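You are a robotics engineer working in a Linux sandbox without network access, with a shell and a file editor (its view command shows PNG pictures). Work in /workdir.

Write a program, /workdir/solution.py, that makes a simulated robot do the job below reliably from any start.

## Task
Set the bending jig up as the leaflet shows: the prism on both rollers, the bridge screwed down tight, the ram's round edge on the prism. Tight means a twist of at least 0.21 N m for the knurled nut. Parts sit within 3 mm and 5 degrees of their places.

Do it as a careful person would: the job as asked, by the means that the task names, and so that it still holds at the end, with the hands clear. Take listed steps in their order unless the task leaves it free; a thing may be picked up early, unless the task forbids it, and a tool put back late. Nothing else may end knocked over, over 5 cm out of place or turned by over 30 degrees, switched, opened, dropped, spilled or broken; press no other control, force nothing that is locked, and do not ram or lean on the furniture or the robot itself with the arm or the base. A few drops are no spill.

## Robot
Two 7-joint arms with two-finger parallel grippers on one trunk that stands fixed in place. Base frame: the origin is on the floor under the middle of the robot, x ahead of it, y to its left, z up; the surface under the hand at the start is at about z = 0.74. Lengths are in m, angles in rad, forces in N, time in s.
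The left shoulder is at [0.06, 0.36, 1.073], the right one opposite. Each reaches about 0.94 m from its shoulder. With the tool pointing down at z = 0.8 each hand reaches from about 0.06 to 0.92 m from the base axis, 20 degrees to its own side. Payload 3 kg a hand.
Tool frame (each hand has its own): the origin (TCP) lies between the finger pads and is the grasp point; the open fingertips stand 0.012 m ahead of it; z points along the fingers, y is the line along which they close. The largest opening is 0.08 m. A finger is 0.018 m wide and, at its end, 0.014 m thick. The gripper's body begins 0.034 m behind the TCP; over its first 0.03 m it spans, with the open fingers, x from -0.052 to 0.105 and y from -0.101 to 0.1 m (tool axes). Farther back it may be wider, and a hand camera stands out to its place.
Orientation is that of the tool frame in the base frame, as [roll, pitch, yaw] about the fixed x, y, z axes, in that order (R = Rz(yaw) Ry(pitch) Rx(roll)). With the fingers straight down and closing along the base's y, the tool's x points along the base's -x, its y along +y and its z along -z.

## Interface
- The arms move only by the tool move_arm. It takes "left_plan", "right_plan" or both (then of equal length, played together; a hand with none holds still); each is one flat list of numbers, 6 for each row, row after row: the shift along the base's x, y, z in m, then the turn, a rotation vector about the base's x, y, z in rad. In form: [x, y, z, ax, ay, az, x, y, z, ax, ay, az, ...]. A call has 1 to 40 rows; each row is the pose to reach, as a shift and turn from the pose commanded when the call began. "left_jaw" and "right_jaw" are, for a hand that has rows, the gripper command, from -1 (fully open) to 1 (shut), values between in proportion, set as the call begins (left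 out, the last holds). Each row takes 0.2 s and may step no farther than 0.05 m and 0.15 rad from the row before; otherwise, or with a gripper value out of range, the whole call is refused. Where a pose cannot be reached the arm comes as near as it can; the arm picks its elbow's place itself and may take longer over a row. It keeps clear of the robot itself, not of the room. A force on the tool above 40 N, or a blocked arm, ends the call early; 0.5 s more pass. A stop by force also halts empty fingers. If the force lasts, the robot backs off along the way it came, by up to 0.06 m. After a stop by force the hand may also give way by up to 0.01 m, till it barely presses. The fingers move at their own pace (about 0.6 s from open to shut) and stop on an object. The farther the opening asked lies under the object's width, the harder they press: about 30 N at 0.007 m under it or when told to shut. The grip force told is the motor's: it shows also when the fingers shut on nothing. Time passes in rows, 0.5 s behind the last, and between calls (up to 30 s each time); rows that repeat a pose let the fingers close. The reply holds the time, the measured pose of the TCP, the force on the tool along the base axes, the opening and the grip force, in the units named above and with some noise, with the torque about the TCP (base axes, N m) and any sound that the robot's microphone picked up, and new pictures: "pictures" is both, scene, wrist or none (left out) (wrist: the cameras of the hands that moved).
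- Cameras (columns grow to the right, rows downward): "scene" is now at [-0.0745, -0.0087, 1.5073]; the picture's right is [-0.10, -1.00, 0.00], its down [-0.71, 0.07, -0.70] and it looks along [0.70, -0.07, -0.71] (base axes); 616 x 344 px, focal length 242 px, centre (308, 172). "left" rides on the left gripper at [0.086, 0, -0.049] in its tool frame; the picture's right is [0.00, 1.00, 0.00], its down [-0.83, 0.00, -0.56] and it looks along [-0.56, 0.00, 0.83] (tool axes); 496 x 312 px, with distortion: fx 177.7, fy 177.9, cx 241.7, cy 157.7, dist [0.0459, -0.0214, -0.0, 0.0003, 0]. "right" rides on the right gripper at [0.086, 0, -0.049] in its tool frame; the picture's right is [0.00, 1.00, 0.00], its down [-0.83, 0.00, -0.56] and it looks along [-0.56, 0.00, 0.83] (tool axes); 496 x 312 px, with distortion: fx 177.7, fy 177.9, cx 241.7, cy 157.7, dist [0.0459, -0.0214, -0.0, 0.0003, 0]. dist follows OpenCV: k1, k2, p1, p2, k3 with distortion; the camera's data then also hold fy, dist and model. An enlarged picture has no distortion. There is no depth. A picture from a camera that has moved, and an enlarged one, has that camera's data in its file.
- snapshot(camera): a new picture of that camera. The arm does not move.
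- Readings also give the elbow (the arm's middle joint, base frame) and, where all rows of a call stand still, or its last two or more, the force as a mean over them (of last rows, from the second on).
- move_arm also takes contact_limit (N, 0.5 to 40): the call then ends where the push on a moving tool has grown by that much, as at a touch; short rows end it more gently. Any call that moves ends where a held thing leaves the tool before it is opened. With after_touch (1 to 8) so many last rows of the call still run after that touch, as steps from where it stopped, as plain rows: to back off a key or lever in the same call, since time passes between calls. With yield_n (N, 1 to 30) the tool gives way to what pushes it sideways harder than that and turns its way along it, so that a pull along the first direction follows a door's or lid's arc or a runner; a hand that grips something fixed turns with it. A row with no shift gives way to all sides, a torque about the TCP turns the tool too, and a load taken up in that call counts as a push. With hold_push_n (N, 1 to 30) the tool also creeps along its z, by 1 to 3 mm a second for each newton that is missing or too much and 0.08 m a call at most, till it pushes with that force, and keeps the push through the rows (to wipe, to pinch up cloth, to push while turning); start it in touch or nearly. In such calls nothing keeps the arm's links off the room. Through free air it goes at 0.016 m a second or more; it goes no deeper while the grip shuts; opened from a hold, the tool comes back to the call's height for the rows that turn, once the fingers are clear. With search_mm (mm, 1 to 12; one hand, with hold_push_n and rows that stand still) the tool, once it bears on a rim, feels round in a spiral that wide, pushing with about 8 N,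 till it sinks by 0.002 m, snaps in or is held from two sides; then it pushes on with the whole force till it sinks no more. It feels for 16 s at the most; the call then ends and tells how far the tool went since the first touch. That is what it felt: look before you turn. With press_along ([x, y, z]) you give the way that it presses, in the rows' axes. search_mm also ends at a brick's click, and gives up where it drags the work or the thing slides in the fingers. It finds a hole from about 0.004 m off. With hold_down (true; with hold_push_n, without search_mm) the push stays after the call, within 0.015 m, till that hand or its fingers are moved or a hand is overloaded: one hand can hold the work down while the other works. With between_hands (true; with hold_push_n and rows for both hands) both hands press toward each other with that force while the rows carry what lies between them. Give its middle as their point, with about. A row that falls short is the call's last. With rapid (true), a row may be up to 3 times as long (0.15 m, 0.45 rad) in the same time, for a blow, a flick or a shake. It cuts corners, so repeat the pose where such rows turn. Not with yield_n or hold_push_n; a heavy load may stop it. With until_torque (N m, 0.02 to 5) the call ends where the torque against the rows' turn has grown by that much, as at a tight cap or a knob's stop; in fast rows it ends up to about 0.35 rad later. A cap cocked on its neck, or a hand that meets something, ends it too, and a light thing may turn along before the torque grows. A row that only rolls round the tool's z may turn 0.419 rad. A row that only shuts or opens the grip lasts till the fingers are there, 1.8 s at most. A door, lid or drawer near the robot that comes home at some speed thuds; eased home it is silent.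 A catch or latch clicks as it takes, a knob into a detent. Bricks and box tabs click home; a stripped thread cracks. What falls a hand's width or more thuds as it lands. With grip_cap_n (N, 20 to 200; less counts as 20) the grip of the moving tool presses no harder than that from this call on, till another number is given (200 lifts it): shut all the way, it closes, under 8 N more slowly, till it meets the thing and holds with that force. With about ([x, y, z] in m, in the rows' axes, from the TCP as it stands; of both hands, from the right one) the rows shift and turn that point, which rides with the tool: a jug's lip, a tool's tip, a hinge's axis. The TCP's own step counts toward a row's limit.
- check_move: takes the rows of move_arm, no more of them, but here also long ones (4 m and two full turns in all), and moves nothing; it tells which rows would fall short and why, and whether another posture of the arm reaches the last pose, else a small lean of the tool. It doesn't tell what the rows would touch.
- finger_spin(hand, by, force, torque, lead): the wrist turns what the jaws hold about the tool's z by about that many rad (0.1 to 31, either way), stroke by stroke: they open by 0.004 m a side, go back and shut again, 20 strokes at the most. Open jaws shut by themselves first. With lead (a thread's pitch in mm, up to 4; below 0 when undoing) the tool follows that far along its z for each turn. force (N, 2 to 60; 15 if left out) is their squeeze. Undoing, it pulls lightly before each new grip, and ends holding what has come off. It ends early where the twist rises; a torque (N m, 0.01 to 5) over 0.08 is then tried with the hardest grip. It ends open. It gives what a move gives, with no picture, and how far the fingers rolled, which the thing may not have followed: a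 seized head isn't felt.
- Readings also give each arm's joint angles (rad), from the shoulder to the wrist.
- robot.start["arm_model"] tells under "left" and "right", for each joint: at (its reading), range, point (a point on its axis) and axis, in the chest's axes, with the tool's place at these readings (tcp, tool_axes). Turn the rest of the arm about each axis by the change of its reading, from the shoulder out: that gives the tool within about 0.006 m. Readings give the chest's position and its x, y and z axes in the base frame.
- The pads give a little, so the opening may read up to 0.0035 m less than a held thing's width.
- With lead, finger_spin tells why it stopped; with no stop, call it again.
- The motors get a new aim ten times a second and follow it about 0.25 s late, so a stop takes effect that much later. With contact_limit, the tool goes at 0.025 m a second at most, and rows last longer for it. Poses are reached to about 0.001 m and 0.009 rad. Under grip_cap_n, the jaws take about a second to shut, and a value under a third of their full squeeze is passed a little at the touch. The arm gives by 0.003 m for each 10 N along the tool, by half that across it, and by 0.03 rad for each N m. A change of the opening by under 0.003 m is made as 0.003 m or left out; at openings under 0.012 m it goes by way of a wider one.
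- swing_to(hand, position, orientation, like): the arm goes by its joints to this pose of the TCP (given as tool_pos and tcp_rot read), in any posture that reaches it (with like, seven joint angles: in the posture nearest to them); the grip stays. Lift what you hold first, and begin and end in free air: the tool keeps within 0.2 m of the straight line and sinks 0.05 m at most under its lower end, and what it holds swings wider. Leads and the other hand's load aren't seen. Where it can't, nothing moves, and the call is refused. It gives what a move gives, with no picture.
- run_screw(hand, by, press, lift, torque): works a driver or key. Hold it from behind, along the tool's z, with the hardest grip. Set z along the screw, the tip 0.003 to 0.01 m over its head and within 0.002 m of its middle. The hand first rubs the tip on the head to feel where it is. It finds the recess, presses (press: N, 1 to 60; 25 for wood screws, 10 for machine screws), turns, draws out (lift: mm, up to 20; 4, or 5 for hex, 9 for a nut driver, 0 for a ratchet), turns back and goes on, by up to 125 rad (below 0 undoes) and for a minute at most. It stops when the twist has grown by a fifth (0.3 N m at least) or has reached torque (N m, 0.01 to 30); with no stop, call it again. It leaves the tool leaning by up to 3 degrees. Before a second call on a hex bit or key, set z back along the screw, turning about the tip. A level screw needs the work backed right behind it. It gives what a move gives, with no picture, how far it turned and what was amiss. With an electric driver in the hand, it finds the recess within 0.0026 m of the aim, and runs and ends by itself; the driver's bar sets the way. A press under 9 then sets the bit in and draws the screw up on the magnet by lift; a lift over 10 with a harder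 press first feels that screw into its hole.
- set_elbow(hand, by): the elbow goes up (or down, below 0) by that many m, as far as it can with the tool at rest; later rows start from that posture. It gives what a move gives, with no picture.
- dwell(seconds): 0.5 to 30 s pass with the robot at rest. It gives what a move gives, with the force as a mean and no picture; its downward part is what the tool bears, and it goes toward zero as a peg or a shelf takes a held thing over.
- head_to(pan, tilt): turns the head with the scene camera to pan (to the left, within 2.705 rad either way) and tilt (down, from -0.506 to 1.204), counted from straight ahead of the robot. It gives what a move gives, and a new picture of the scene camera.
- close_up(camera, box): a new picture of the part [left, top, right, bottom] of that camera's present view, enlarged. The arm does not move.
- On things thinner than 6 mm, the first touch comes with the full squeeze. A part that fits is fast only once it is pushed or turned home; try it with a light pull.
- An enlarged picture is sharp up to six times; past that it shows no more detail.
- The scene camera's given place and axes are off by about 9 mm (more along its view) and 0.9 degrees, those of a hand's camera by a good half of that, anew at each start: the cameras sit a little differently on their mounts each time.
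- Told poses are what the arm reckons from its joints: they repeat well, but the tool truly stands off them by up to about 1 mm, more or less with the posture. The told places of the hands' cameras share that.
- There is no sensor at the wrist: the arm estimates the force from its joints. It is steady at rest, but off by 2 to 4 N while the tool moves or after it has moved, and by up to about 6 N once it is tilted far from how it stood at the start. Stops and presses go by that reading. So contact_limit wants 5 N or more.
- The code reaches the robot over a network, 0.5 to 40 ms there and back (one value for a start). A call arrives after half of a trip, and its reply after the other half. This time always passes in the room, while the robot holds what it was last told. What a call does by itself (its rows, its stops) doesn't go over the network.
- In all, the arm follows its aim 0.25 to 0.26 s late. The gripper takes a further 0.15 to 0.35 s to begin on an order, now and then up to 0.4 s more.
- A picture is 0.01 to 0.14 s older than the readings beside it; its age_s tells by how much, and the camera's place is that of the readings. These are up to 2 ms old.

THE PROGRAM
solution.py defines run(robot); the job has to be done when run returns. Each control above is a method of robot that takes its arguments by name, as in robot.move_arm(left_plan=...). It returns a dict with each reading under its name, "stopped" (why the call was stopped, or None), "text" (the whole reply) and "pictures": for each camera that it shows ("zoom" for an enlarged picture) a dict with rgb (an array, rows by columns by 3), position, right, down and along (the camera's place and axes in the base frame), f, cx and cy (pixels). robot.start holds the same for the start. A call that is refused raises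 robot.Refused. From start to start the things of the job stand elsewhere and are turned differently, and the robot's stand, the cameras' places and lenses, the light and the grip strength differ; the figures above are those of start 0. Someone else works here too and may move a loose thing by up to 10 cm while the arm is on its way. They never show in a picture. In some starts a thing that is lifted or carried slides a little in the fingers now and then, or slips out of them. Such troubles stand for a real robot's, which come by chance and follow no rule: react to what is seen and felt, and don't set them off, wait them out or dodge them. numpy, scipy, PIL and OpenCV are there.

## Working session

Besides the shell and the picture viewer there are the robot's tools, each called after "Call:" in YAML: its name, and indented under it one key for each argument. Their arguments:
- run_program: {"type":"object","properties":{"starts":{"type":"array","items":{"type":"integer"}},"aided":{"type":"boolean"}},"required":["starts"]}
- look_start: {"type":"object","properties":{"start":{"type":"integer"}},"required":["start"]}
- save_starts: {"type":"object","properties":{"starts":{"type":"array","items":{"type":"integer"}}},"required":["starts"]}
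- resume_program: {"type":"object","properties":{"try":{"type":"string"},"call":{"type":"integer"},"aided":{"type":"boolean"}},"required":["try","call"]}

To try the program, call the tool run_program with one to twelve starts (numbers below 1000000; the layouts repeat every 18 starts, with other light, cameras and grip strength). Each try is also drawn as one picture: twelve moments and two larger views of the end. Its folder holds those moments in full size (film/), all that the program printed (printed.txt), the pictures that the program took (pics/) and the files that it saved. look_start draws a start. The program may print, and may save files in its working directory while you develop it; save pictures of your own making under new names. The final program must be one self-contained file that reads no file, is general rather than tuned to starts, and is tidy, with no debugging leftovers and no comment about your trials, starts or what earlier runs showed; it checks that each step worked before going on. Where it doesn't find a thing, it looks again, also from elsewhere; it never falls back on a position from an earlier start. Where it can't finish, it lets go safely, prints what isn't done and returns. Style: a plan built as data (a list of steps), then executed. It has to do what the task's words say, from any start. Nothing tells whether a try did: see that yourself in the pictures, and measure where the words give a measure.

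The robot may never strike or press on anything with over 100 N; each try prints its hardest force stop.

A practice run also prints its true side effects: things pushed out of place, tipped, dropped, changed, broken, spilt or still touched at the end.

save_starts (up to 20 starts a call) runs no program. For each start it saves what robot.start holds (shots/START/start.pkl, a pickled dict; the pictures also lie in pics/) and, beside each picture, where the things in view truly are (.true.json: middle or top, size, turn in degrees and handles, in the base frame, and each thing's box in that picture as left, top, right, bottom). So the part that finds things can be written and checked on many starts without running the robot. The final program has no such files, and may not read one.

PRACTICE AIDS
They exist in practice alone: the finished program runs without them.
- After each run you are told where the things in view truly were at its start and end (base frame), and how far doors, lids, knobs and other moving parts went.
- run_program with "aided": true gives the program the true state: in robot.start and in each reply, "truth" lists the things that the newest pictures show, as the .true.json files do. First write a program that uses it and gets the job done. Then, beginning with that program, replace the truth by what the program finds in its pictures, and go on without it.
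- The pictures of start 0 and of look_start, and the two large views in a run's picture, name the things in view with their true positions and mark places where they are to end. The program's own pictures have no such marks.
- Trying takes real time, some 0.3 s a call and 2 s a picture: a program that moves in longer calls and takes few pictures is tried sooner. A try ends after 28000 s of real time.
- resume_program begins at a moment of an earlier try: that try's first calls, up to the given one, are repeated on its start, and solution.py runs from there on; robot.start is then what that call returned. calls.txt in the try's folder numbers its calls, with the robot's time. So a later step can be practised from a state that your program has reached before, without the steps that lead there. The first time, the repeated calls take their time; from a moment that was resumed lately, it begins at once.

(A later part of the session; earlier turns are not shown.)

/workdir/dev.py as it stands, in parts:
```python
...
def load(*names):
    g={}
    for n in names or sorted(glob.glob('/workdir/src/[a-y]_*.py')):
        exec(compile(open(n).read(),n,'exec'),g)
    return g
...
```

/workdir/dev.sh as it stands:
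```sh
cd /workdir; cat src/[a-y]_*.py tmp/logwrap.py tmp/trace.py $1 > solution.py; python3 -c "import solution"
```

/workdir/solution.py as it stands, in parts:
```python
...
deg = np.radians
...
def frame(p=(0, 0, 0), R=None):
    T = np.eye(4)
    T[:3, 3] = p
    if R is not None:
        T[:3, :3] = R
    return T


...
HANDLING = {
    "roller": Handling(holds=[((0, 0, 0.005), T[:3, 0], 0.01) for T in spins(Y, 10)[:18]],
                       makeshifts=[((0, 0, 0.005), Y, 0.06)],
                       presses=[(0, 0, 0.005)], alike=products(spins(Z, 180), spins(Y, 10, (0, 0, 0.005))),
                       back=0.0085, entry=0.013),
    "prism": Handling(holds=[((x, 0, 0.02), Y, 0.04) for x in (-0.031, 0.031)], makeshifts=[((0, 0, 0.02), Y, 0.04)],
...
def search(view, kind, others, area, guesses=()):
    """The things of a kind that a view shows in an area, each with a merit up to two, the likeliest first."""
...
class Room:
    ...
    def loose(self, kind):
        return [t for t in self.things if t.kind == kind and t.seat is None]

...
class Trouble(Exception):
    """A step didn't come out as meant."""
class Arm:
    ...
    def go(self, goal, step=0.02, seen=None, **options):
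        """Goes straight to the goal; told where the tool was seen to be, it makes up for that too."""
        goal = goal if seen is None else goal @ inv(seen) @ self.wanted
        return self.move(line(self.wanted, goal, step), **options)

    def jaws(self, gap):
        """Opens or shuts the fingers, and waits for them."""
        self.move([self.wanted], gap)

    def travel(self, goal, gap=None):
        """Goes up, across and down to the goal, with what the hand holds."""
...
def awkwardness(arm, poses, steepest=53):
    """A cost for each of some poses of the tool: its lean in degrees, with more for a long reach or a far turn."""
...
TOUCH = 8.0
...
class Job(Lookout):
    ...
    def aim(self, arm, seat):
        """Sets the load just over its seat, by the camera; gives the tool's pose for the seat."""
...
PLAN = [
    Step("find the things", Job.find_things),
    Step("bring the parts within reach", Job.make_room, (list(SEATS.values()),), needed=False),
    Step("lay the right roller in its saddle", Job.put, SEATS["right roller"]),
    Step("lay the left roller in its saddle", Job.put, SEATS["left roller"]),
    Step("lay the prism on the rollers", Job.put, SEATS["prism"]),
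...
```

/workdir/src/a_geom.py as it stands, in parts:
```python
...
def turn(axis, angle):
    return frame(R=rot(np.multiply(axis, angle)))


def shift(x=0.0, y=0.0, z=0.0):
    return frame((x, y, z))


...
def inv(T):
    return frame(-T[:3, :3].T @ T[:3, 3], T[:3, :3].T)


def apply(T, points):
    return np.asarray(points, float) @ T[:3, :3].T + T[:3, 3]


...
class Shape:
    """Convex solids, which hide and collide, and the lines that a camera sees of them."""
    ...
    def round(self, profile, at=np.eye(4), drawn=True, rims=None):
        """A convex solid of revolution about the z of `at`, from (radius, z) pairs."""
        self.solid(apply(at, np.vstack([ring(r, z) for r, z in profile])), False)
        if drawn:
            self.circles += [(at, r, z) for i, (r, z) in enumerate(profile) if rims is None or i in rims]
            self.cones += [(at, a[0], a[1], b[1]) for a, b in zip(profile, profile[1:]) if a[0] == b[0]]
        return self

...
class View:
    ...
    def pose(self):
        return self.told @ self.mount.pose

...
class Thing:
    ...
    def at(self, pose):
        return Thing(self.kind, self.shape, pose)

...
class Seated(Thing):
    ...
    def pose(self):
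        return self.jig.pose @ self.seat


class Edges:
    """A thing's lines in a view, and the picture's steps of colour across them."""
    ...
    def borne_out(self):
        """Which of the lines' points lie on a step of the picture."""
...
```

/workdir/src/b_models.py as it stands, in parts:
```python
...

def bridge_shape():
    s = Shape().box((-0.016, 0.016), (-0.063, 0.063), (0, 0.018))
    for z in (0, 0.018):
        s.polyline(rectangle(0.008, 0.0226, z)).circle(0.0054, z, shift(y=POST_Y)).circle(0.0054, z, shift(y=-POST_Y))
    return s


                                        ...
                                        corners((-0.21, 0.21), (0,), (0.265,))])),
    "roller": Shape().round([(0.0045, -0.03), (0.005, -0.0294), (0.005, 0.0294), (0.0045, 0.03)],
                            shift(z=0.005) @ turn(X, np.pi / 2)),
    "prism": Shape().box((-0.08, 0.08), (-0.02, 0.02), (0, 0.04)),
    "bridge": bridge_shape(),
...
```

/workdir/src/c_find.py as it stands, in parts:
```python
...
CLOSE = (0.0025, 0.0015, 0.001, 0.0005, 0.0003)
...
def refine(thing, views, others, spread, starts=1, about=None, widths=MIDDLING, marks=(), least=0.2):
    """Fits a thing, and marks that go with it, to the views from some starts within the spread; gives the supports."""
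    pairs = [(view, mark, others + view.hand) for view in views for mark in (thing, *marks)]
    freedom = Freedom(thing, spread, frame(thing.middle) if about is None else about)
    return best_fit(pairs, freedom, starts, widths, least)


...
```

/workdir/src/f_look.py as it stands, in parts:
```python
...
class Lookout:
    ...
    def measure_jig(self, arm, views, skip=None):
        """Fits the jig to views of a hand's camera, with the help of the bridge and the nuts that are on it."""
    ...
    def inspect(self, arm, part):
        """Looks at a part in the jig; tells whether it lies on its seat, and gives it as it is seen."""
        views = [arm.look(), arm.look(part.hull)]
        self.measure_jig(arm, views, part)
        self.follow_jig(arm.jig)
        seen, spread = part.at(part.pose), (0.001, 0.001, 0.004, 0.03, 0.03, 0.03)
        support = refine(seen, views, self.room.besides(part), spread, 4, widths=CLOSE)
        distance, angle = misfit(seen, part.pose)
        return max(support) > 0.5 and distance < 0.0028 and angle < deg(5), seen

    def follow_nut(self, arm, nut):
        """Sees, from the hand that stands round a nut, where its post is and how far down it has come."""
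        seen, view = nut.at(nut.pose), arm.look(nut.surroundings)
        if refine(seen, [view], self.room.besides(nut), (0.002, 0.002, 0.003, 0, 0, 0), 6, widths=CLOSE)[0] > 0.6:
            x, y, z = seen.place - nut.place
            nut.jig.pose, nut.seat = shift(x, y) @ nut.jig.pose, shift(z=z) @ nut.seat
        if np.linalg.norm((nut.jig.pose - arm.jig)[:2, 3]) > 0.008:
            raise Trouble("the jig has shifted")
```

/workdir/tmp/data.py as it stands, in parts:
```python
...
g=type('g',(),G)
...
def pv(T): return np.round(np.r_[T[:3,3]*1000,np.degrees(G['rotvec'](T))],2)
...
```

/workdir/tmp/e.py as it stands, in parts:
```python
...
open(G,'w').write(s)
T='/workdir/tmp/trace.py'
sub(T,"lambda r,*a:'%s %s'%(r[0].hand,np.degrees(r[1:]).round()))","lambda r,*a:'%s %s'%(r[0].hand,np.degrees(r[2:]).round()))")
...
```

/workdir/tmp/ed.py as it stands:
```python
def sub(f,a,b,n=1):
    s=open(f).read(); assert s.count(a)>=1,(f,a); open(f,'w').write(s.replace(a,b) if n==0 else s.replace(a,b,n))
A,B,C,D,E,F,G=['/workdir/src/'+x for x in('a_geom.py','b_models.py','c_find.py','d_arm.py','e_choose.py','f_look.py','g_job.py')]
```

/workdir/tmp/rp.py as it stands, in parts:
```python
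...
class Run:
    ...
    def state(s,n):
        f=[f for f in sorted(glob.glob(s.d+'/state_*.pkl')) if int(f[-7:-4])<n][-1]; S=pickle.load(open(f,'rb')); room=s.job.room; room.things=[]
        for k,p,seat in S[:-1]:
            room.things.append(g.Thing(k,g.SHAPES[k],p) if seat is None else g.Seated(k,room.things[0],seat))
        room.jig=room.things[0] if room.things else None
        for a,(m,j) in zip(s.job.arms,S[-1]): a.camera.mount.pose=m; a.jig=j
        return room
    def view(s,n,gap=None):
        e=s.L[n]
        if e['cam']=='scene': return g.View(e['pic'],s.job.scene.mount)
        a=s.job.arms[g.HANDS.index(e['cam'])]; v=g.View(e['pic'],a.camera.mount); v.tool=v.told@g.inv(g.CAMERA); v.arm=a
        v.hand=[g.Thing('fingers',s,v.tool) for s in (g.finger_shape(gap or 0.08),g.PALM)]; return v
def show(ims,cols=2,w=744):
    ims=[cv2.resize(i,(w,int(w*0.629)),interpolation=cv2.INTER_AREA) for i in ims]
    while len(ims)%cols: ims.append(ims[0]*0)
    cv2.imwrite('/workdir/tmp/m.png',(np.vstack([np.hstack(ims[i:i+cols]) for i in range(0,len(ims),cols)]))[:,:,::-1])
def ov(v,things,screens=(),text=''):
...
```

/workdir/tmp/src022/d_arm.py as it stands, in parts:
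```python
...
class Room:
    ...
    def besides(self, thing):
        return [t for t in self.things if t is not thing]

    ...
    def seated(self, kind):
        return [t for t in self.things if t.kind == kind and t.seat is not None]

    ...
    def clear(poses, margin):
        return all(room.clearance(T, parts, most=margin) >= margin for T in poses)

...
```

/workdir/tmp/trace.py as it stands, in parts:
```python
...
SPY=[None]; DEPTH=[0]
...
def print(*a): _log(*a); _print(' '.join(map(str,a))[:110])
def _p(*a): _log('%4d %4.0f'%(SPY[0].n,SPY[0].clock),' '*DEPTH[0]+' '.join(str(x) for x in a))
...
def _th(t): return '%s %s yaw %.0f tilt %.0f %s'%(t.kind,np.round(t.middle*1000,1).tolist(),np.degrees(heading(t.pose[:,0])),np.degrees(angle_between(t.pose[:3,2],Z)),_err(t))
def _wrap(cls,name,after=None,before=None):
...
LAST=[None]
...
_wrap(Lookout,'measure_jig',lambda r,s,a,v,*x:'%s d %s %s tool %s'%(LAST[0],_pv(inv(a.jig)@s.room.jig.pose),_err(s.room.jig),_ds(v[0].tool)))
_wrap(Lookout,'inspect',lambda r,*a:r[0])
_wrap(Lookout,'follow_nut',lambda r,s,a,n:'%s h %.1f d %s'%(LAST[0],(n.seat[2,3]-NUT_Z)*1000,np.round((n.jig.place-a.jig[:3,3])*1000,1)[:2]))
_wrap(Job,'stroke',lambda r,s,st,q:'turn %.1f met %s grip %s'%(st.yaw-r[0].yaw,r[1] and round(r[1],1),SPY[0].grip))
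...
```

```bash
cd /workdir && sed -n 4,62p runs/022_start41/trace.txt | grep -v "STOP\|board\|holder\|  nut\|  ram" | cut -c1-175
```

```text
      leaflet [1063.3, -6.0, 872.5] yaw 93 tilt 0  
   9   18 calibrate [0.76 0.79 0.79] mount [5.3, -2.7, 6.3, -0.1, -0.2, -0.2] jig jig [760.0, -8.7, 810.0] yaw -90 tilt 0 err [2.0, 1.3, 0.0] tilt 0 
  16   41 calibrate [0.81 0.79 0.82] mount [-6.0, -0.4, 8.7, 0.1, 0.1, 0.1] jig jig [757.1, -10.3, 810.0] yaw -90 tilt 0 err [-0.9, -0.3, 0.0] tilt 0 
  18   52 calibrate [0.86] mount [1.8, 1.0, -1.8, -0.3, 0.6, 0.3] jig jig [757.1, -10.3, 810.0] yaw -90 tilt 0 err [-0.9, -0.3, 0.0] tilt 0 
  24   52 survey 
      leaflet [1050.0, -21.3, 872.5] yaw 93 tilt 0 
      prism [626.6, -277.9, 760.0] yaw 96 tilt 0 err [3.6, -1.9, 0.0] tilt 0
      bridge [877.3, -118.7, 749.0] yaw 8 tilt 0 err [-0.7, 0.3, 0.0] tilt 0
      roller [766.3, 162.2, 760.7] yaw 87 tilt 0 err [-2.7, -0.8, -0.3] tilt 90
      roller [770.8, 223.5, 760.7] yaw 87 tilt 0 err [-3.2, -0.5, -0.3] tilt 90 (cpu 20)
  24   52 ===== bring the parts within reach
  24   52 choose_grip left [766.9, 164.5, 769.2] yaw -4 lean 5 > [756.4, -58.9, 788.1] yaw 0 lean 11 op 30  
  24   52 choose_grip left [770.1, 223.5, 769.2] yaw -3 lean 5 > [756.4, -58.9, 788.1] yaw 0 lean 11 op 30  
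  24   52 choose_grip left [767.6, 164.5, 769.2] yaw -4 lean 0 > [757.1, 39.7, 788.3] yaw 0 lean 0 op 30  
  24   52 choose_grip left [770.8, 223.5, 769.2] yaw -3 lean 0 > [757.1, 39.7, 788.3] yaw 0 lean 0 op 30  
  24   52 choose_grip right [627.8, -307.1, 768.0] yaw 94 lean 0 > [757.2, -41.3, 812.5] yaw 90 lean 0 op 60  
  24   52 choose_grip NONE 
  24   52 study > 
  27   82  measure True [0.77] bridge [876.3, -119.4, 749.1] yaw 8 tilt 0 err [-1.7, -0.4, 0.1] tilt 0 
  30   85  measure True [0.76, 0.81] bridge [876.7, -119.9, 749.0] yaw 8 tilt 0 err [-1.3, -0.9, 0.0] tilt 0 
  30   85 study done 
  30   85 choose_grip NONE 
  30   85 choose_grip NONE 
  30   85 choose_push right [885.6, -152.4, 774.3] yaw 15 lean 20 by [-0.026 -0.097  0.   ] 
  33   88  measure True [0.79, 0.85, 0.81] bridge [876.9, -119.7, 749.1] yaw 8 tilt 0 err [-1.1, -0.7, 0.1] tilt 0 
  33   88 hover True 
  33   88 push > 
  35   95  move False {'contact_limit': 8.0} rows 20 at [886.8, -152.1, 772.7] yaw 15 lean 20 short 6.4 mm 0.00 F [-0.6 -1.8  0.5] T [0.25 0.09 0.02] q [ 0.12  1.38  0.27  0.7
  36   99  move True {'hold_push_n': 12, 'press_along': [0, 0, -1]} rows 21 at [861.5, -248.6, 772.7] yaw 15 lean 21 short 1.9 mm 0.01 F [ 0.9  0.8 11.3] T [-0.04  0.27 -0.06]
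  37  102  move False {} rows 8 at [861.3, -248.6, 834.7] yaw 15 lean 20 short 8.0 mm 0.00 F [-1.5 -2.2 -1.3] T [ 0.25 -0.15 -0.16] q [-0.09  1.01  0.3   1.28 -0.33  0.55  0.0
  39  102  measure True [0.89] bridge [853.5, -214.7, 749.0] yaw 7 tilt 0 err [-0.5, 0.3, 0.0] tilt 0 
  39  102 push done 
  39  102 choose_grip NONE 
  39  102 choose_grip right [852.0, -214.9, 759.9] yaw 97 lean 8 > [467.6, -218.5, 759.9] yaw 15 lean 8 op 52 rough 
  42  106  measure True [0.86, 0.81] bridge [853.3, -214.7, 749.2] yaw 7 tilt 0 err [-0.7, 0.3, 0.2] tilt 0 
  42  106 hover True 
  45  111  measure True [0.85] bridge [852.8, -214.5, 749.2] yaw 7 tilt 0 err [-1.2, 0.5, 0.2] tilt 0 
  49  115  measure_load [0.89] [-1.0, 1.8, 21.0, 123.5, -123.1, 8.8] err [-1.3, 1.1, -0.3] tilt 2 
  49  115 take True gap 32.3 
  49  115 set_down > 
  51  122  move False {'contact_limit': 8.0} rows 14 at [467.3, -219.3, 761.4] yaw 15 lean 8 short 5.4 mm 0.00 F [-1.1 -1.9  0. ] T [0.25 0.02 0.1 ] q [ 0.11  0.41  0.16  2.52
  54  127 set_down done 
  54  127 choose_grip right [468.0, -220.0, 756.0] yaw 15 lean 0 > [757.1, -10.3, 860.3] yaw 0 lean 0 op 52  
  54  127 choose_grip left [603.9, 184.6, 756.9] yaw -15 lean 10 > [804.1, -9.7, 887.4] yaw -30 lean 10 op 48  
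  54  127 choose_grip right [651.7, 11.7, 756.9] yaw 30 lean 10 > [804.1, -10.9, 887.4] yaw 30 lean 10 op 48  
  54  127 choose_grip left [605.0, 184.3, 755.0] yaw -15 lean 0 > [709.1, -10.4, 885.5] yaw -30 lean 0 op 48  
  54  127 choose_grip right [652.7, 12.3, 755.0] yaw 15 lean 0 > [709.1, -10.4, 885.5] yaw 30 lean 0 op 48  
  54  127 choose_grip right [608.7, -132.5, 755.3] yaw 143 lean 1 > [757.1, -13.8, 889.1] yaw -90 lean 85 op 64  
  54  127 ===== lay the right roller in its saddle
  54  127 choose_grip left [770.1, 223.5, 769.2] yaw -3 lean 5 > [756.4, -58.9, 788.1] yaw 0 lean 11 op 30  
  58  137  measure True [0.92] roller [775.0, 225.0, 760.9] yaw 86 tilt 0 err [1.0, 1.0, -0.1] tilt 90 
  58  137 hover True 
```

```bash
cd /workdir && sed -n 63,112p runs/022_start41/trace.txt | grep -v "STOP\|board\|holder\|  nut\|  ram" | cut -c1-165 | grep -E "measure_load|measure_jig|misfit|insert|=====|aim" | head -34
```

```text
  65  146  measure_load [0.96] [-0.4, -0.1, 14.0, -124.9, -124.8, 5.1] err [1.9, 0.6, 0.8] tilt 91 
  68  150   measure_load [0.99] [-0.4, -0.1, 13.9, -124.9, -124.7, 5.2] err [2.0, 1.3, 0.6] tilt 91 
  68  150   measure_jig [0.89, 0.66] d [0.3, -0.3, 1.4, 0.1, 0.1, -0.0] err [1.6, 0.9, 1.4] tilt 0 tool [758.4, -57.1, 814.3] yaw 1 lean 11 
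  70  152   measure_load [0.99] [-0.3, -0.1, 13.9, -124.8, -124.8, 5.2] err [2.4, 1.3, 0.2] tilt 91 
  70  152   measure_jig [0.89, 0.64] d [0.2, -0.0, 1.1, 0.1, 0.1, 0.0] err [1.9, 1.0, 1.1] tilt 0 tool [758.9, -57.1, 802.9] yaw 1 lean 11 
  71  154  aim [758.7, -57.4, 789.5] yaw 1 lean 11 
  73  158 insert [759.2, -57.4, 789.1] yaw 1 lean 11 F [-0.7  2.5  0.5] 
  78  162  measure_jig [0.81, 0.96] d [0.2, -0.3, 1.0, 0.1, 0.1, 0.0] err [1.6, 1.0, 1.0] tilt 0 tool [759.1, -57.9, 839.0] yaw 1 lean 11 
  78  162  misfit 0.8 mm 0.4 deg [-0.1 -0.4 -0.7] sup [1.0, 0.7] 
  78  162 ===== lay the left roller in its saddle
  88  176  measure_load [0.82] [0.7, -0.1, 12.9, 127.0, 126.9, 0.8] err [1.4, 1.4, 0.3] tilt 91 
  91  178   measure_load [0.8] [0.1, -0.1, 12.6, 126.4, 126.4, 2.0] err [2.0, 1.1, 0.6] tilt 90 
  91  178   measure_jig [0.9, 0.78] d [0.3, 0.4, 1.1, 0.0, -0.0, -0.0] err [2.1, 0.8, 1.1] tilt 0 tool [760.4, 41.1, 812.3] yaw 0 lean 1 
  93  180   measure_load [0.82] [-1.5, -0.0, 14.0, 126.5, 126.5, 1.7] err [3.6, 1.0, -0.3] tilt 89 
  93  180   measure_jig [0.9, 0.77] d [0.1, 0.4, 1.3, 0.0, -0.0, -0.1] err [2.0, 1.1, 1.3] tilt 0 tool [760.5, 41.0, 801.8] yaw 0 lean 2 
  95  182   measure_load [0.86] [-2.7, -0.0, 14.7, 126.4, 126.2, 2.2] err [4.7, 1.2, -1.0] tilt 89 
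  95  182   measure_jig [0.91, 0.73] d [0.1, 0.3, 1.2, 0.0, -0.0, -0.1] err [2.0, 1.0, 1.2] tilt 0 tool [758.5, 41.2, 802.7] yaw 1 lean 2 
  97  184   measure_load [0.85] [-3.1, -0.1, 14.9, 126.3, 126.1, 2.4] err [5.2, 1.2, -1.6] tilt 89 
  97  184   measure_jig [0.92, 0.74] d [0.2, 0.3, 1.0, 0.0, -0.1, -0.0] err [2.0, 1.0, 1.0] tilt 0 tool [758.6, 41.3, 803.4] yaw 0 lean 2 
  98  185  aim [757.4, 41.0, 790.7] yaw 0 lean 2 
 100  189 insert [757.7, 40.6, 791.9] yaw 0 lean 2 F [ 0.2  3.  -0.1] 
 105  193  measure_jig [0.8, 0.95] d [0.1, 0.5, 1.2, 0.1, -0.0, -0.1] err [2.1, 1.1, 1.2] tilt 0 tool [758.0, 40.5, 841.9] yaw 0 lean 2 
 105  193  misfit 2.2 mm 1.0 deg [ 0.3 -0.5  2.1] sup [0.94, 0.9] 
 105  193 ===== lay the prism on the rollers
 116  216  measure_load [0.9] [-32.8, -0.0, 27.9, 0.3, -179.8, -0.1] err [-1.2, 0.8, -1.0] tilt 0 
 119  220   measure_load [0.91] [-32.6, 0.0, 28.0, 0.2, -179.8, 0.0] err [-0.9, 0.5, -1.0] tilt 1 
 119  220   measure_jig [0.83, 0.79] d [-0.5, 0.1, 0.8, -0.0, -0.0, 0.0] err [-0.5, -0.0, 0.8] tilt 0 tool [757.2, -43.3, 839.7] yaw 90 lean 0 
 121  222   measure_load [0.94] [-32.7, 0.0, 28.0, 0.2, -179.7, 0.1] err [-0.2, 0.6, -1.0] tilt 0 
 121  222   measure_jig [0.89, 0.74] d [-0.6, 0.0, 0.8, -0.1, -0.0, 0.0] err [-0.6, 0.1, 0.8] tilt 0 tool [757.9, -43.1, 829.1] yaw 90 lean 0 
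 122  223  aim [757.5, -42.7, 813.2] yaw 90 lean 0 
```

```bash
cd /workdir/tmp && cat > v5.py <<'EOF'
from rp import *
r=Run('022_start41'); ns=[n for n,e in r.L.items() if e['tag']=='inspect']; ims=[]
for k in (0,2):
    room=r.state(ns[k+1]+1); part=room.seated('roller')[-1]; views=[r.view(n,0.018) for n in ns[k:k+2]]; arm=views[0].arm; arm.load=None
    r.job.measure_jig(arm,views,part); print(ns[k:k+2],pv(room.jig.pose),[ (t['name'],t['centre'],t['tilt']) for t in r.L[ns[k]]['truth'] if 'roller' in t['name'] or 'jig' in t['name']])
    seen=part.at(part.pose); s=g.refine(seen,views,room.besides(part),(0.002,0.002,0.004,0.06,0.06,0.06),8,widths=g.CLOSE); print(s,seen.middle,part.middle)
    ims+=[ov(views[1],[part,room.jig],room.things,'seat'),ov(views[1],[seen],room.besides(part),'fit')]
show(ims)
EOF
OMP_NUM_THREADS=1 python3 v5.py
```

```text
[77, 78] [ 7.5972e+02 -8.8800e+00  7.4103e+02  1.7000e-01  0.0000e+00 -8.9770e+01] [('support roller', [0.758, -0.06, 0.78], 90), ('support roller', [0.769, 0.163, 0.761], 90), ('bending jig base', [0.758, -0.01, 0.81], 0)]
[1.0, 0.9494949494949495] [ 0.76000515 -0.05962666  0.77895524] [ 0.75984101 -0.05895561  0.7807328 ]
[104, 105] [ 7.6022e+02 -8.9500e+00  7.4118e+02  9.0000e-02 -1.0000e-01 -8.9830e+01] [('support roller', [0.758, -0.06, 0.78], 90), ('support roller', [0.755, 0.039, 0.784], 82), ('bending jig base', [0.758, -0.01, 0.81], 0)]
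[0.9354838709677419, 0.9076923076923077] [0.75919052 0.04047607 0.77906552] [0.75998205 0.0410571  0.78097085]
```

View /workdir/tmp/m.png

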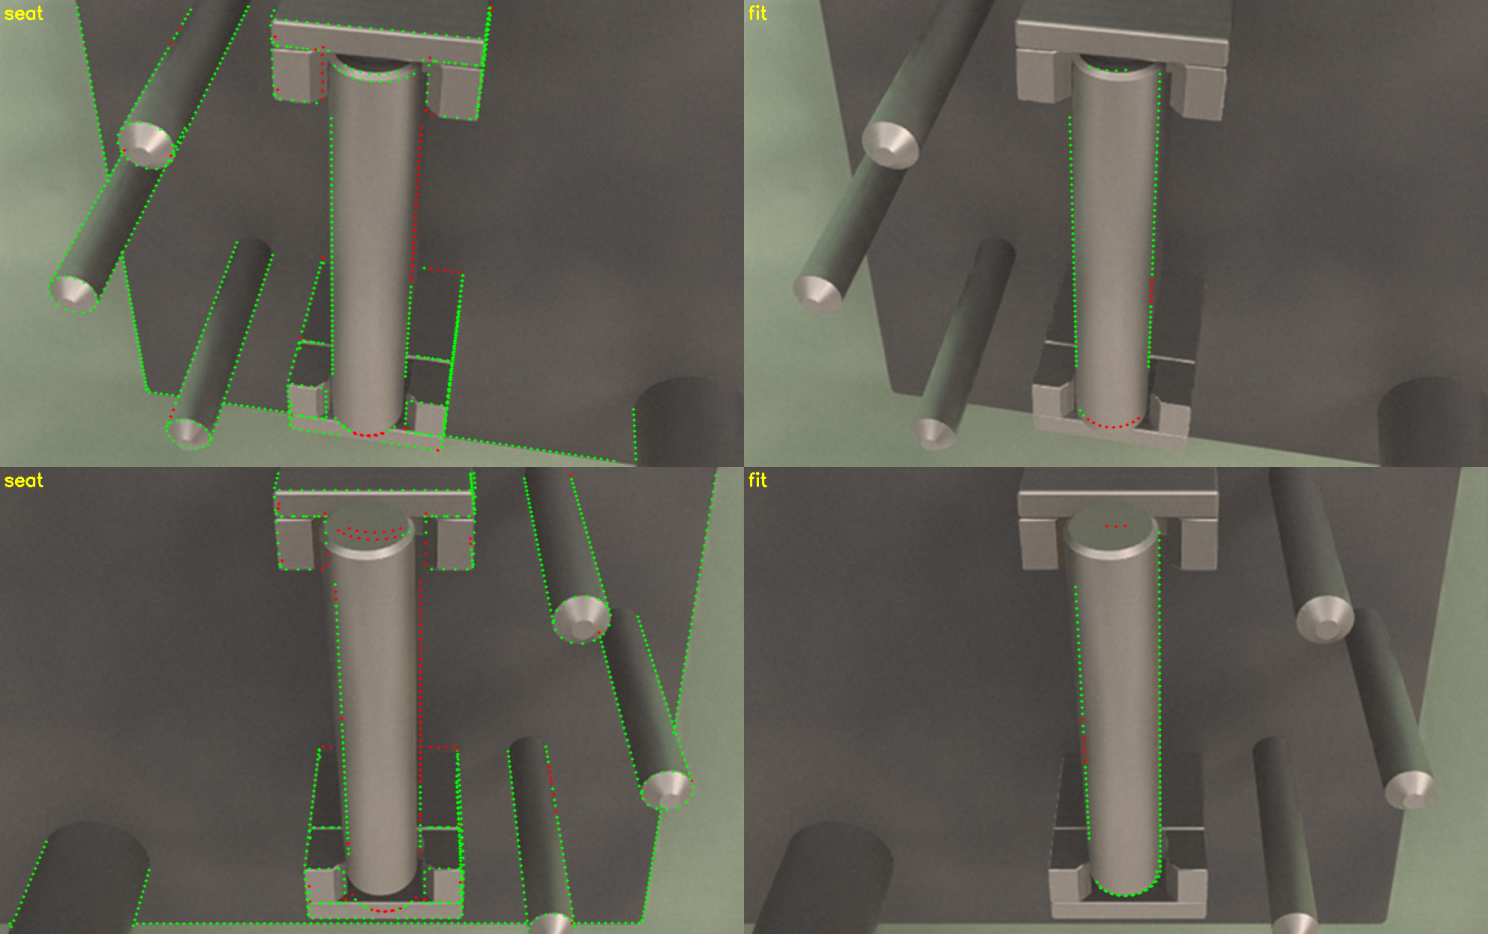

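```bash
cd /workdir/tmp && cat > v4.py <<'EOF'
from rp import *
for d in sorted(sum([glob.glob('/workdir/runs/%s*'%a) for a in sys.argv[2:]],[]))[int(sys.argv[1])::2]:
    r=Run(os.path.basename(d)); ns=[n for n,e in r.L.items() if e['tag']=='inspect']
    for k in (0,2):
        if len(ns)<k+2: continue
        room=r.state(ns[k+1]+1); 
        if not room.seated('roller'): continue
        part=room.seated('roller')[-1]; views=[r.view(n,0.018) for n in ns[k:k+2]]; arm=views[0].arm; arm.load=None
        r.job.measure_jig(arm,views,part); out=[]
        for j in (0,-1,1):
            seen=part.at(part.pose@g.shift(0,j*0.0025,abs(j)*0.0036)@g.turn(g.X,j*0.122))
            s=g.refine(seen,views[1:],room.besides(part),(0.0004,0.0012 if j else 0.0006,0.0004,0.006,0,0.01),6,seen.pose,widths=g.CLOSE[1:],least=0)
            b=np.array(g.Edges(views[1],seen,0.001,room.besides(part)+views[1].hand).borne_out())
            out.append('%.2f %3d/%3d %s'%(s[0],b.sum(),len(b),np.round(g.apply(g.inv(part.pose),seen.middle)*1000-(0,0,5),1)))
        tr=min((t for t in r.L[ns[k]]['truth'] if 'roller' in t['name']),key=lambda t:np.linalg.norm(t['centre']-part.middle))
        print(os.path.basename(d)[-7:],k,tr['tilt'],' | '.join(out),flush=True)
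EOF
(OMP_NUM_THREADS=1 python3 v4.py 0 022 > o0.txt 2>&1 & OMP_NUM_THREADS=1 python3 v4.py 1 022 > o1.txt 2>&1; wait); cat o0.txt o1.txt
```

```text
start41 0 90 0.72  91/126 [ 0.2 -0.2 -0. ] | 0.71 138/190 [-0.4 -1.   3.5] | 0.64  89/140 [-0.2  0.6  3.3]
start41 2 82 0.82 115/142 [0.5 0.8 0.3] | 0.93 184/197 [ 0.5 -2.5  3.6] | 0.84 121/145 [0.5 2.6 3.7]
start48 0 90 0.84 106/127 [0.1 0.1 0. ] | 0.75 144/191 [-0.1 -1.3  3.5] | 0.80 108/136 [-0.   0.7  3.3]
start50 0 90 0.88 110/125 [-0.1  0.1 -0. ] | 0.77 142/186 [ 0.  -1.6  3.5] | 0.83 108/132 [0.  0.7 3.3]
start50 2 90 0.82 121/147 [-0.4 -0.5 -0.1] | 0.75 141/194 [-0.1 -1.4  3.6] | 0.74  97/131 [-0.2  0.   3.3]
start55 0 90 0.83 101/121 [ 0.3 -0.1 -0. ] | 0.78 152/193 [ 0.1 -4.2  3.7] | 0.76  99/136 [0.2 0.6 3.3]
start55 2 90 0.86 124/144 [ 0.5 -0.2 -0.1] | 0.78 143/186 [ 0.4 -1.1  3.6] | 0.83 109/132 [0.4 0.4 3.3]
start61 0 90 0.94 119/128 [ 0.1 -0.6 -0.2] | 0.87 162/187 [ 0.  -1.4  3.5] | 0.84 108/131 [-0.1 -0.1  3.2]
start61 2 90 0.76  95/126 [-0.2  0.  -0. ] | 0.75 136/188 [-0.  -1.2  3.6] | 0.74 103/139 [-0.   0.6  3.3]
start64 0 90 0.82 102/127 [ 0. -0. -0.] | 0.73 139/195 [-0.2 -1.6  3.5] | 0.77 103/134 [-0.1  0.8  3.3]
start64 2 90 0.83 116/142 [ 0.3 -0.2 -0.1] | 0.78 150/195 [ 0.3 -1.1  3.5] | 0.77 102/132 [0.3 0.4 3.3]
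start42 0 90 0.95 125/132 [-0.3 -0.5 -0.2] | 0.78 147/190 [-0.1 -1.2  3.5] | 0.83 109/130 [-0.2  0.   3.2]
start42 2 90 0.96 131/135 [ 0.4 -0.5 -0.1] | 0.75 149/199 [-0.1 -1.5  3.5] | 0.77 109/137 [-0.1  0.1  3.2]
_start5 0 90 0.94 135/144 [-0.5 -0.4 -0.2] | 0.74 147/196 [-0.7 -1.3  3.5] | 0.81 116/139 [-0.7  0.2  3.2]
_start5 2 90 0.80 102/129 [ 0.3 -0.5 -0.1] | 0.75 141/186 [ 0.3 -1.2  3.6] | 0.74  98/132 [0.3 0.9 3.3]
start53 0 90 0.87 115/132 [ 0.2 -0.3 -0.1] | 0.79 152/192 [ 0.1 -1.4  3.5] | 0.81 107/132 [0.1 0.2 3.3]
start53 2 90 0.82 103/126 [ 0.1  0.1 -0. ] | 0.71 128/186 [ 0.1 -0.9  3.5] | 0.80 106/133 [0.3 0.7 3.3]
start57 0 90 0.94 124/132 [ 0.1 -0.5 -0.2] | 0.79 151/191 [ 0.1 -1.3  3.5] | 0.85 113/133 [0.1 0.  3.2]
start57 2 90 0.92 124/135 [ 0.4 -0.1 -0.1] | 0.84 168/199 [ 0.5 -1.3  3.4] | 0.83 117/139 [0.4 0.4 3.3]
start63 0 90 0.85 120/136 [ 0.4 -0.4 -0.1] | 0.73 143/193 [ 0.2 -1.3  3.5] | 0.74  98/132 [0.3 0.2 3.2]
start63 2 90 0.81 119/147 [ 0.5 -0.3 -0.1] | 0.75 148/196 [ 0.5 -1.2  3.5] | 0.72 101/140 [0.5 0.3 3.2]
start69 0 90 0.89 121/134 [ 0.3  0.1 -0. ] | 0.75 140/189 [ 0.3 -1.1  3.5] | 0.82 112/139 [0.4 0.7 3.3]
start69 2 90 0.79 103/130 [ 0.1 -0.2 -0.1] | 0.76 141/188 [ 0.4 -1.   3.5] | 0.70  95/135 [0.3 0.4 3.3]
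```

```bash
cd /workdir/tmp && python3 - <<'EOF'
s=open('v4.py').read()
a=s.index("            b=np.array("); b=s.index("        tr=min(")
s=s[:a]+'''            e=g.Edges(views[1],seen,0.001,room.besides(part)+views[1].hand,spacing=2); b=np.array(e.borne_out()); y=e.points[:,1]
            out.append(' '.join('%2d/%2d'%(b[m].sum(),m.sum()) for m in (y<-0.02939,y>0.02939))+' %.2f %.1f'%(b[np.abs(y)>0.02939].mean(),g.apply(g.inv(part.pose),seen.middle)[1]*1000))
'''+s[b:]
s=s.replace("0.0012 if j else 0.0006","0.0003 if j else 0.0006")
open('v4.py','w').write(s)
EOF
(OMP_NUM_THREADS=1 python3 v4.py 0 022 > o0.txt 2>&1 & OMP_NUM_THREADS=1 python3 v4.py 1 022 > o1.txt 2>&1; wait); cat o0.txt o1.txt
```

```text
start41 0 90 44/44 24/47 0.75 -0.2 | 71/132 20/62 0.47 -1.9 | 28/62  0/19 0.35 1.9
start41 2 82 22/55 23/44 0.45 0.8 | 118/122 50/70 0.88 -2.1 | 47/67  5/ 7 0.70 1.9
start48 0 90 44/46 22/47 0.71 0.1 | 77/130 28/68 0.53 -1.9 | 42/65  0/10 0.56 1.8
start50 0 90 43/46 32/48 0.80 0.1 | 81/127 22/67 0.53 -1.8 | 40/64  6/11 0.61 1.8
start50 2 90 38/38 56/70 0.87 -0.5 | 82/134 57/71 0.68 -1.8 | 24/64  0/ 8 0.33 1.9
start55 0 90 42/43 32/48 0.81 -0.1 | 70/124 20/63 0.48 -1.8 | 39/66  4/24 0.48 1.8
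start55 2 90 40/40 44/68 0.78 -0.2 | 80/128 28/68 0.55 -1.8 | 23/68  4/11 0.34 1.9
start61 0 90 37/37 47/66 0.82 -0.6 | 89/130 48/67 0.70 -1.8 | 29/66  0/11 0.38 1.9
start61 2 90 44/44 28/50 0.77 0.0 | 84/130 24/66 0.55 -1.8 | 41/63  1/16 0.53 1.8
start64 0 90 44/44 27/49 0.76 -0.0 | 78/132 23/67 0.51 -1.9 | 45/65  0/ 6 0.63 1.8
start64 2 90 42/42 45/70 0.78 -0.2 | 84/134 39/70 0.60 -1.8 | 22/65  0/ 9 0.30 1.9
start42 0 90 38/38 52/66 0.87 -0.5 | 88/133 52/68 0.70 -1.8 | 23/65  0/ 9 0.31 1.9
start42 2 90 40/40 58/67 0.92 -0.5 | 81/140 56/65 0.67 -1.8 | 23/63  0/15 0.29 1.9
_start5 0 90 38/38 44/65 0.80 -0.4 | 80/131 43/65 0.63 -1.8 | 21/62  0/16 0.27 1.9
_start5 2 90 38/38 43/65 0.79 -0.5 | 79/128 29/65 0.56 -1.8 | 25/66  3/ 5 0.39 1.9
start53 0 90 40/40 38/64 0.75 -0.3 | 90/133 36/66 0.63 -1.8 | 18/66  0/10 0.24 1.9
start53 2 90 44/45 29/47 0.79 0.1 | 82/129 28/66 0.56 -1.8 | 46/64  4/ 8 0.69 1.8
start57 0 90 38/38 43/66 0.78 -0.5 | 86/131 43/66 0.65 -1.8 | 18/64  0/10 0.24 1.9
start57 2 90 42/42 36/54 0.81 -0.1 | 80/130 37/70 0.58 -1.8 | 28/67  0/ 9 0.37 1.9
start63 0 90 37/39 55/67 0.87 -0.4 | 76/133 53/69 0.64 -1.8 | 19/64  0/ 8 0.26 1.9
start63 2 90 40/40 41/69 0.74 -0.3 | 82/130 29/69 0.56 -1.8 | 26/65  0/11 0.34 1.9
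start69 0 90 44/44 35/48 0.86 0.1 | 79/129 26/66 0.54 -1.9 | 44/66  6/11 0.65 1.8
start69 2 90 41/41 52/65 0.88 -0.2 | 84/130 27/66 0.57 -1.7 | 21/63  3/13 0.32 1.9
```

```bash
cd /workdir/tmp && cat > e2.py <<'EOF'
from ed import *
sub(B,'''def bridge_shape():''','''def roller_shape(sides=True):
    profile, at = [(0.0045, -0.03), (0.005, -0.0294), (0.005, 0.0294), (0.0045, 0.03)], shift(z=0.005) @ turn(X, np.pi / 2)
    s = Shape().round(profile, at)
    s.cones *= sides
    return s


def bridge_shape():''')
sub(B,'''    "roller": Shape().round([(0.0045, -0.03), (0.005, -0.0294), (0.005, 0.0294), (0.0045, 0.03)],
                            shift(z=0.005) @ turn(X, np.pi / 2)),
''','''    "roller": roller_shape(),
''')
sub(F,'''        seen, spread = part.at(part.pose), (0.001, 0.001, 0.004, 0.03, 0.03, 0.03)
''','''        if part.kind == "roller" and (snagged := self.snagged(part, views[1])):
            return False, snagged
        seen, spread = part.at(part.pose), (0.001, 0.001, 0.004, 0.03, 0.03, 0.03)
''')
sub(F,'''    def follow_nut(''','''    def snagged(self, roller, view):
        """The roller with one end on a stop of its saddle, if its ends look like that rather than seated."""
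        fits, spread = [], (0.0005, 0.0005, 0.0004, 0.006, 0, 0.01)
        for k in (0, -1, 1):
            pose = roller.pose @ shift(0, 0.0022 * k, 0.0036 * abs(k)) @ turn(X, 0.122 * k)
            ends = Thing("roller", roller_shape(sides=False), pose)
            support = refine(ends, [view], self.room.besides(roller), spread, 6, pose, CLOSE[1:], least=0)[0]
            fits.append((support - 0.1 * abs(k), roller.at(ends.pose) if k else None))
        return max(fits, key=lambda found: found[0])[1]

    def follow_nut(''')
EOF
python3 e2.py; cat > v4.py <<'EOF'
from rp import *
R=g.refine; S=[]
def spy(*a,**k): s=R(*a,**k); S.append(round(s[0],2)); return s
G['refine']=spy
for d in sorted(sum([glob.glob('/workdir/runs/%s*'%a) for a in sys.argv[2:]],[]))[int(sys.argv[1])::2]:
    r=Run(os.path.basename(d)); ns=[n for n,e in r.L.items() if e['tag']=='inspect']
    for k in (0,2):
        if len(ns)<k+2: continue
        room=r.state(ns[k+1]+1); 
        if not room.seated('roller'): continue
        part=room.seated('roller')[-1]; views=[r.view(n,0.018) for n in ns[k:k+2]]; arm=views[0].arm; arm.load=None
        r.job.measure_jig(arm,views,part); S.clear(); x=r.job.snagged(part,views[1])
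        print(os.path.basename(d)[2:].replace('_start',':'),k,*S,'SNAG' if x else '',end=' | ',flush=True)
EOF
(OMP_NUM_THREADS=1 python3 v4.py 0 022 021 > o0.txt 2>&1 & OMP_NUM_THREADS=1 python3 v4.py 1 022 021 > o1.txt 2>&1; wait); cat o0.txt o1.txt
```

```text
1:36 0 0.83 0.48 0.31  | 1:36 2 0.81 0.65 0.56  | 1:40 0 0.77 0.64 0.4  | 1:40 2 0.74 0.53 0.57  | 1:42 0 0.85 0.62 0.5  | 1:42 2 0.95 0.72 0.11  | 1:48 0 0.73 0.54 0.59  | 1:48 2 0.92 0.72 0.64  | 1:5 0 0.68 0.56 0.25  | 1:5 2 0.78 0.56 0.38  | 1:53 0 0.71 0.66 0.11  | 1:53 2 0.91 0.73 0.57  | 2:41 0 0.76 0.55 0.16  | 2:41 2 0.19 0.87 0.62 SNAG | 2:48 0 0.73 0.56 0.62  | 2:50 0 0.78 0.58 0.73  | 2:50 2 0.84 0.68 0.33  | 2:55 0 0.83 0.57 0.22  | 2:55 2 0.74 0.65 0.61  | 2:61 0 0.8 0.71 0.13  | 2:61 2 0.73 0.63 0.65  | 2:64 0 0.76 0.57 0.42  | 2:64 2 0.74 0.66 0.31  | 1:38 0 0.75 0.59 0.39  | 1:38 2 1.0 0.58 0.24  | 1:41 0 0.86 0.64 0.5  | 1:41 2 0.74 0.64 0.25  | 1:47 0 0.88 0.78 0.32  | 1:47 2 0.86 0.56 0.45  | 1:49 0 0.8 0.67 0.33  | 1:49 2 0.72 0.55 0.36  | 1:50 0 0.69 0.65 0.21  | 1:50 2 0.78 0.63 0.1  | 1:8 0 0.76 0.68 0.23  | 1:8 2 0.73 0.57 0.61  | 2:42 0 0.88 0.67 0.19  | 2:42 2 0.88 0.67 0.28  | 2:5 0 0.8 0.56 0.37  | 2:5 2 0.8 0.61 0.27  | 2:53 0 0.77 0.67 0.57  | 2:53 2 0.81 0.55 0.62  | 2:57 0 0.81 0.7 0.23  | 2:57 2 0.8 0.67 0.18  | 2:63 0 0.88 0.67 0.33  | 2:63 2 0.76 0.62 0.59  | 2:69 0 0.86 0.61 0.7  | 2:69 2 0.91 0.68 0.21  | 
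```

```bash
cd /workdir/tmp && cat > hack1.py <<'EOF'

import os, re
# (frame, x, y, z of the underside, yaw of the roller's axis against the frame's x)
CASES=[('board',0,-0.035,0.021,24),('board',0.01,-0.047,0.021,2),('board',0.0,-0.003,0.021,3),('board',0.0,0.012,0.021,80),
       ('board',0.0,0.085,0.012,95),('board',0.0,0.083,0.012,2),('board',0.0,-0.035,0.021,62),('jig',0.0,0.0,0.03,5),
       ('snag',0.0028),('board',-0.02,-0.035,0.021,-15),('board',0.0,-0.055,0.022,40),('snag',-0.0028)]
STATE=dict(done=0,step=0)
def _case():
    k=int(pickle.loads(pickle.dumps(abs(hash(tuple(np.round(SPY[0].start['left_tool_pos'],4)))))))
    m=re.search(r'start(\d+)',os.getcwd()); k=int(m[1]) if m else k
    return CASES[(k+5*STATE['done'])%12]
_take=Job.take
def _take2(self,grip):
    ok=_take(self,grip); arm=grip.arm; c=_case()
    if ok and STATE['done']<=len(self.room.seated('roller')) and c[0]!='snag':
        base=self.room.loose(c[0])[0]; _p('HACK',c); STATE['done']+=1
        goals=base.pose@shift(*c[1:4])@turn(Z,deg(c[4]+90))@HANDLING['roller'].alike
        if c[0]=='jig': goals=base.pose@shift(0,0,0.06)@turn(Z,deg(c[4]+90))@HANDLING['roller'].alike
        ends=goals@inv(arm.load.pose); k=np.argmin(awkwardness(arm,ends))
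        arm.travel(shift(z=0.07)@ends[k]); arm.go(ends[k],0.005,contact_limit=8); arm.jaws(0.02); arm.load=None
        arm.go(shift(z=0.06)@arm.pose); raise Trouble('dropped by the hack')
    return ok
Job.take=_take2
_insert=Job.insert
def _insert2(self,arm,seat):
    c=_case()
    if c[0]=='snag' and STATE['done']<=len(self.room.seated('roller')):
        _p('HACK',c); STATE['done']+=1; self.aim(arm,seat)
        over=frame(c[1]*self.room.jig.pose[:3,1])@arm.wanted; arm.go(over); arm.go(shift(z=-0.012)@over,0.002,contact_limit=TOUCH); return
    _insert(self,arm,seat)
Job.insert=_insert2
PLAN[:]=[PLAN[0],PLAN[2],PLAN[3],PLAN[-1]]
EOF
python3 - <<'EOF'
s=open('/workdir/tmp/trace.py').read()
s=s.replace("_wrap(Lookout,'inspect',lambda r,*a:r[0])","_wrap(Lookout,'inspect',lambda r,*a:'%s %s'%(r[0],'' if r[0] else _th(r[1])))")
s=s.replace("lambda r,s,a,n:'%s h %.1f d %s'%(LAST[0],","lambda r,s,a,n:'gap %.1f %s h %.1f d %s'%(a.gap*1000,LAST[0],")
open('/workdir/tmp/trace.py','w').write(s)
EOF
cd .. && sh dev.sh tmp/hack1.py && echo ok; grep -c "" solution.py; head -3 runs/022_start41/printed.txt; ls runs/022_start41 | head -20
```

```text
ok
2108
lay the prism on the rollers: the prism doesn't sit right
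lay the prism on the rollers: the prism isn't where it was
lay the prism on the rollers: the prism isn't where it was
calls.txt
film
film.png
pics
pics.pkl
printed.txt
solution.py
start.pkl
state_000.pkl
state_024.pkl
state_054.pkl
state_078.pkl
state_105.pkl
state_137.pkl
state_150.pkl
state_174.pkl
state_189.pkl
state_208.pkl
state_240.pkl
state_270.pkl
```

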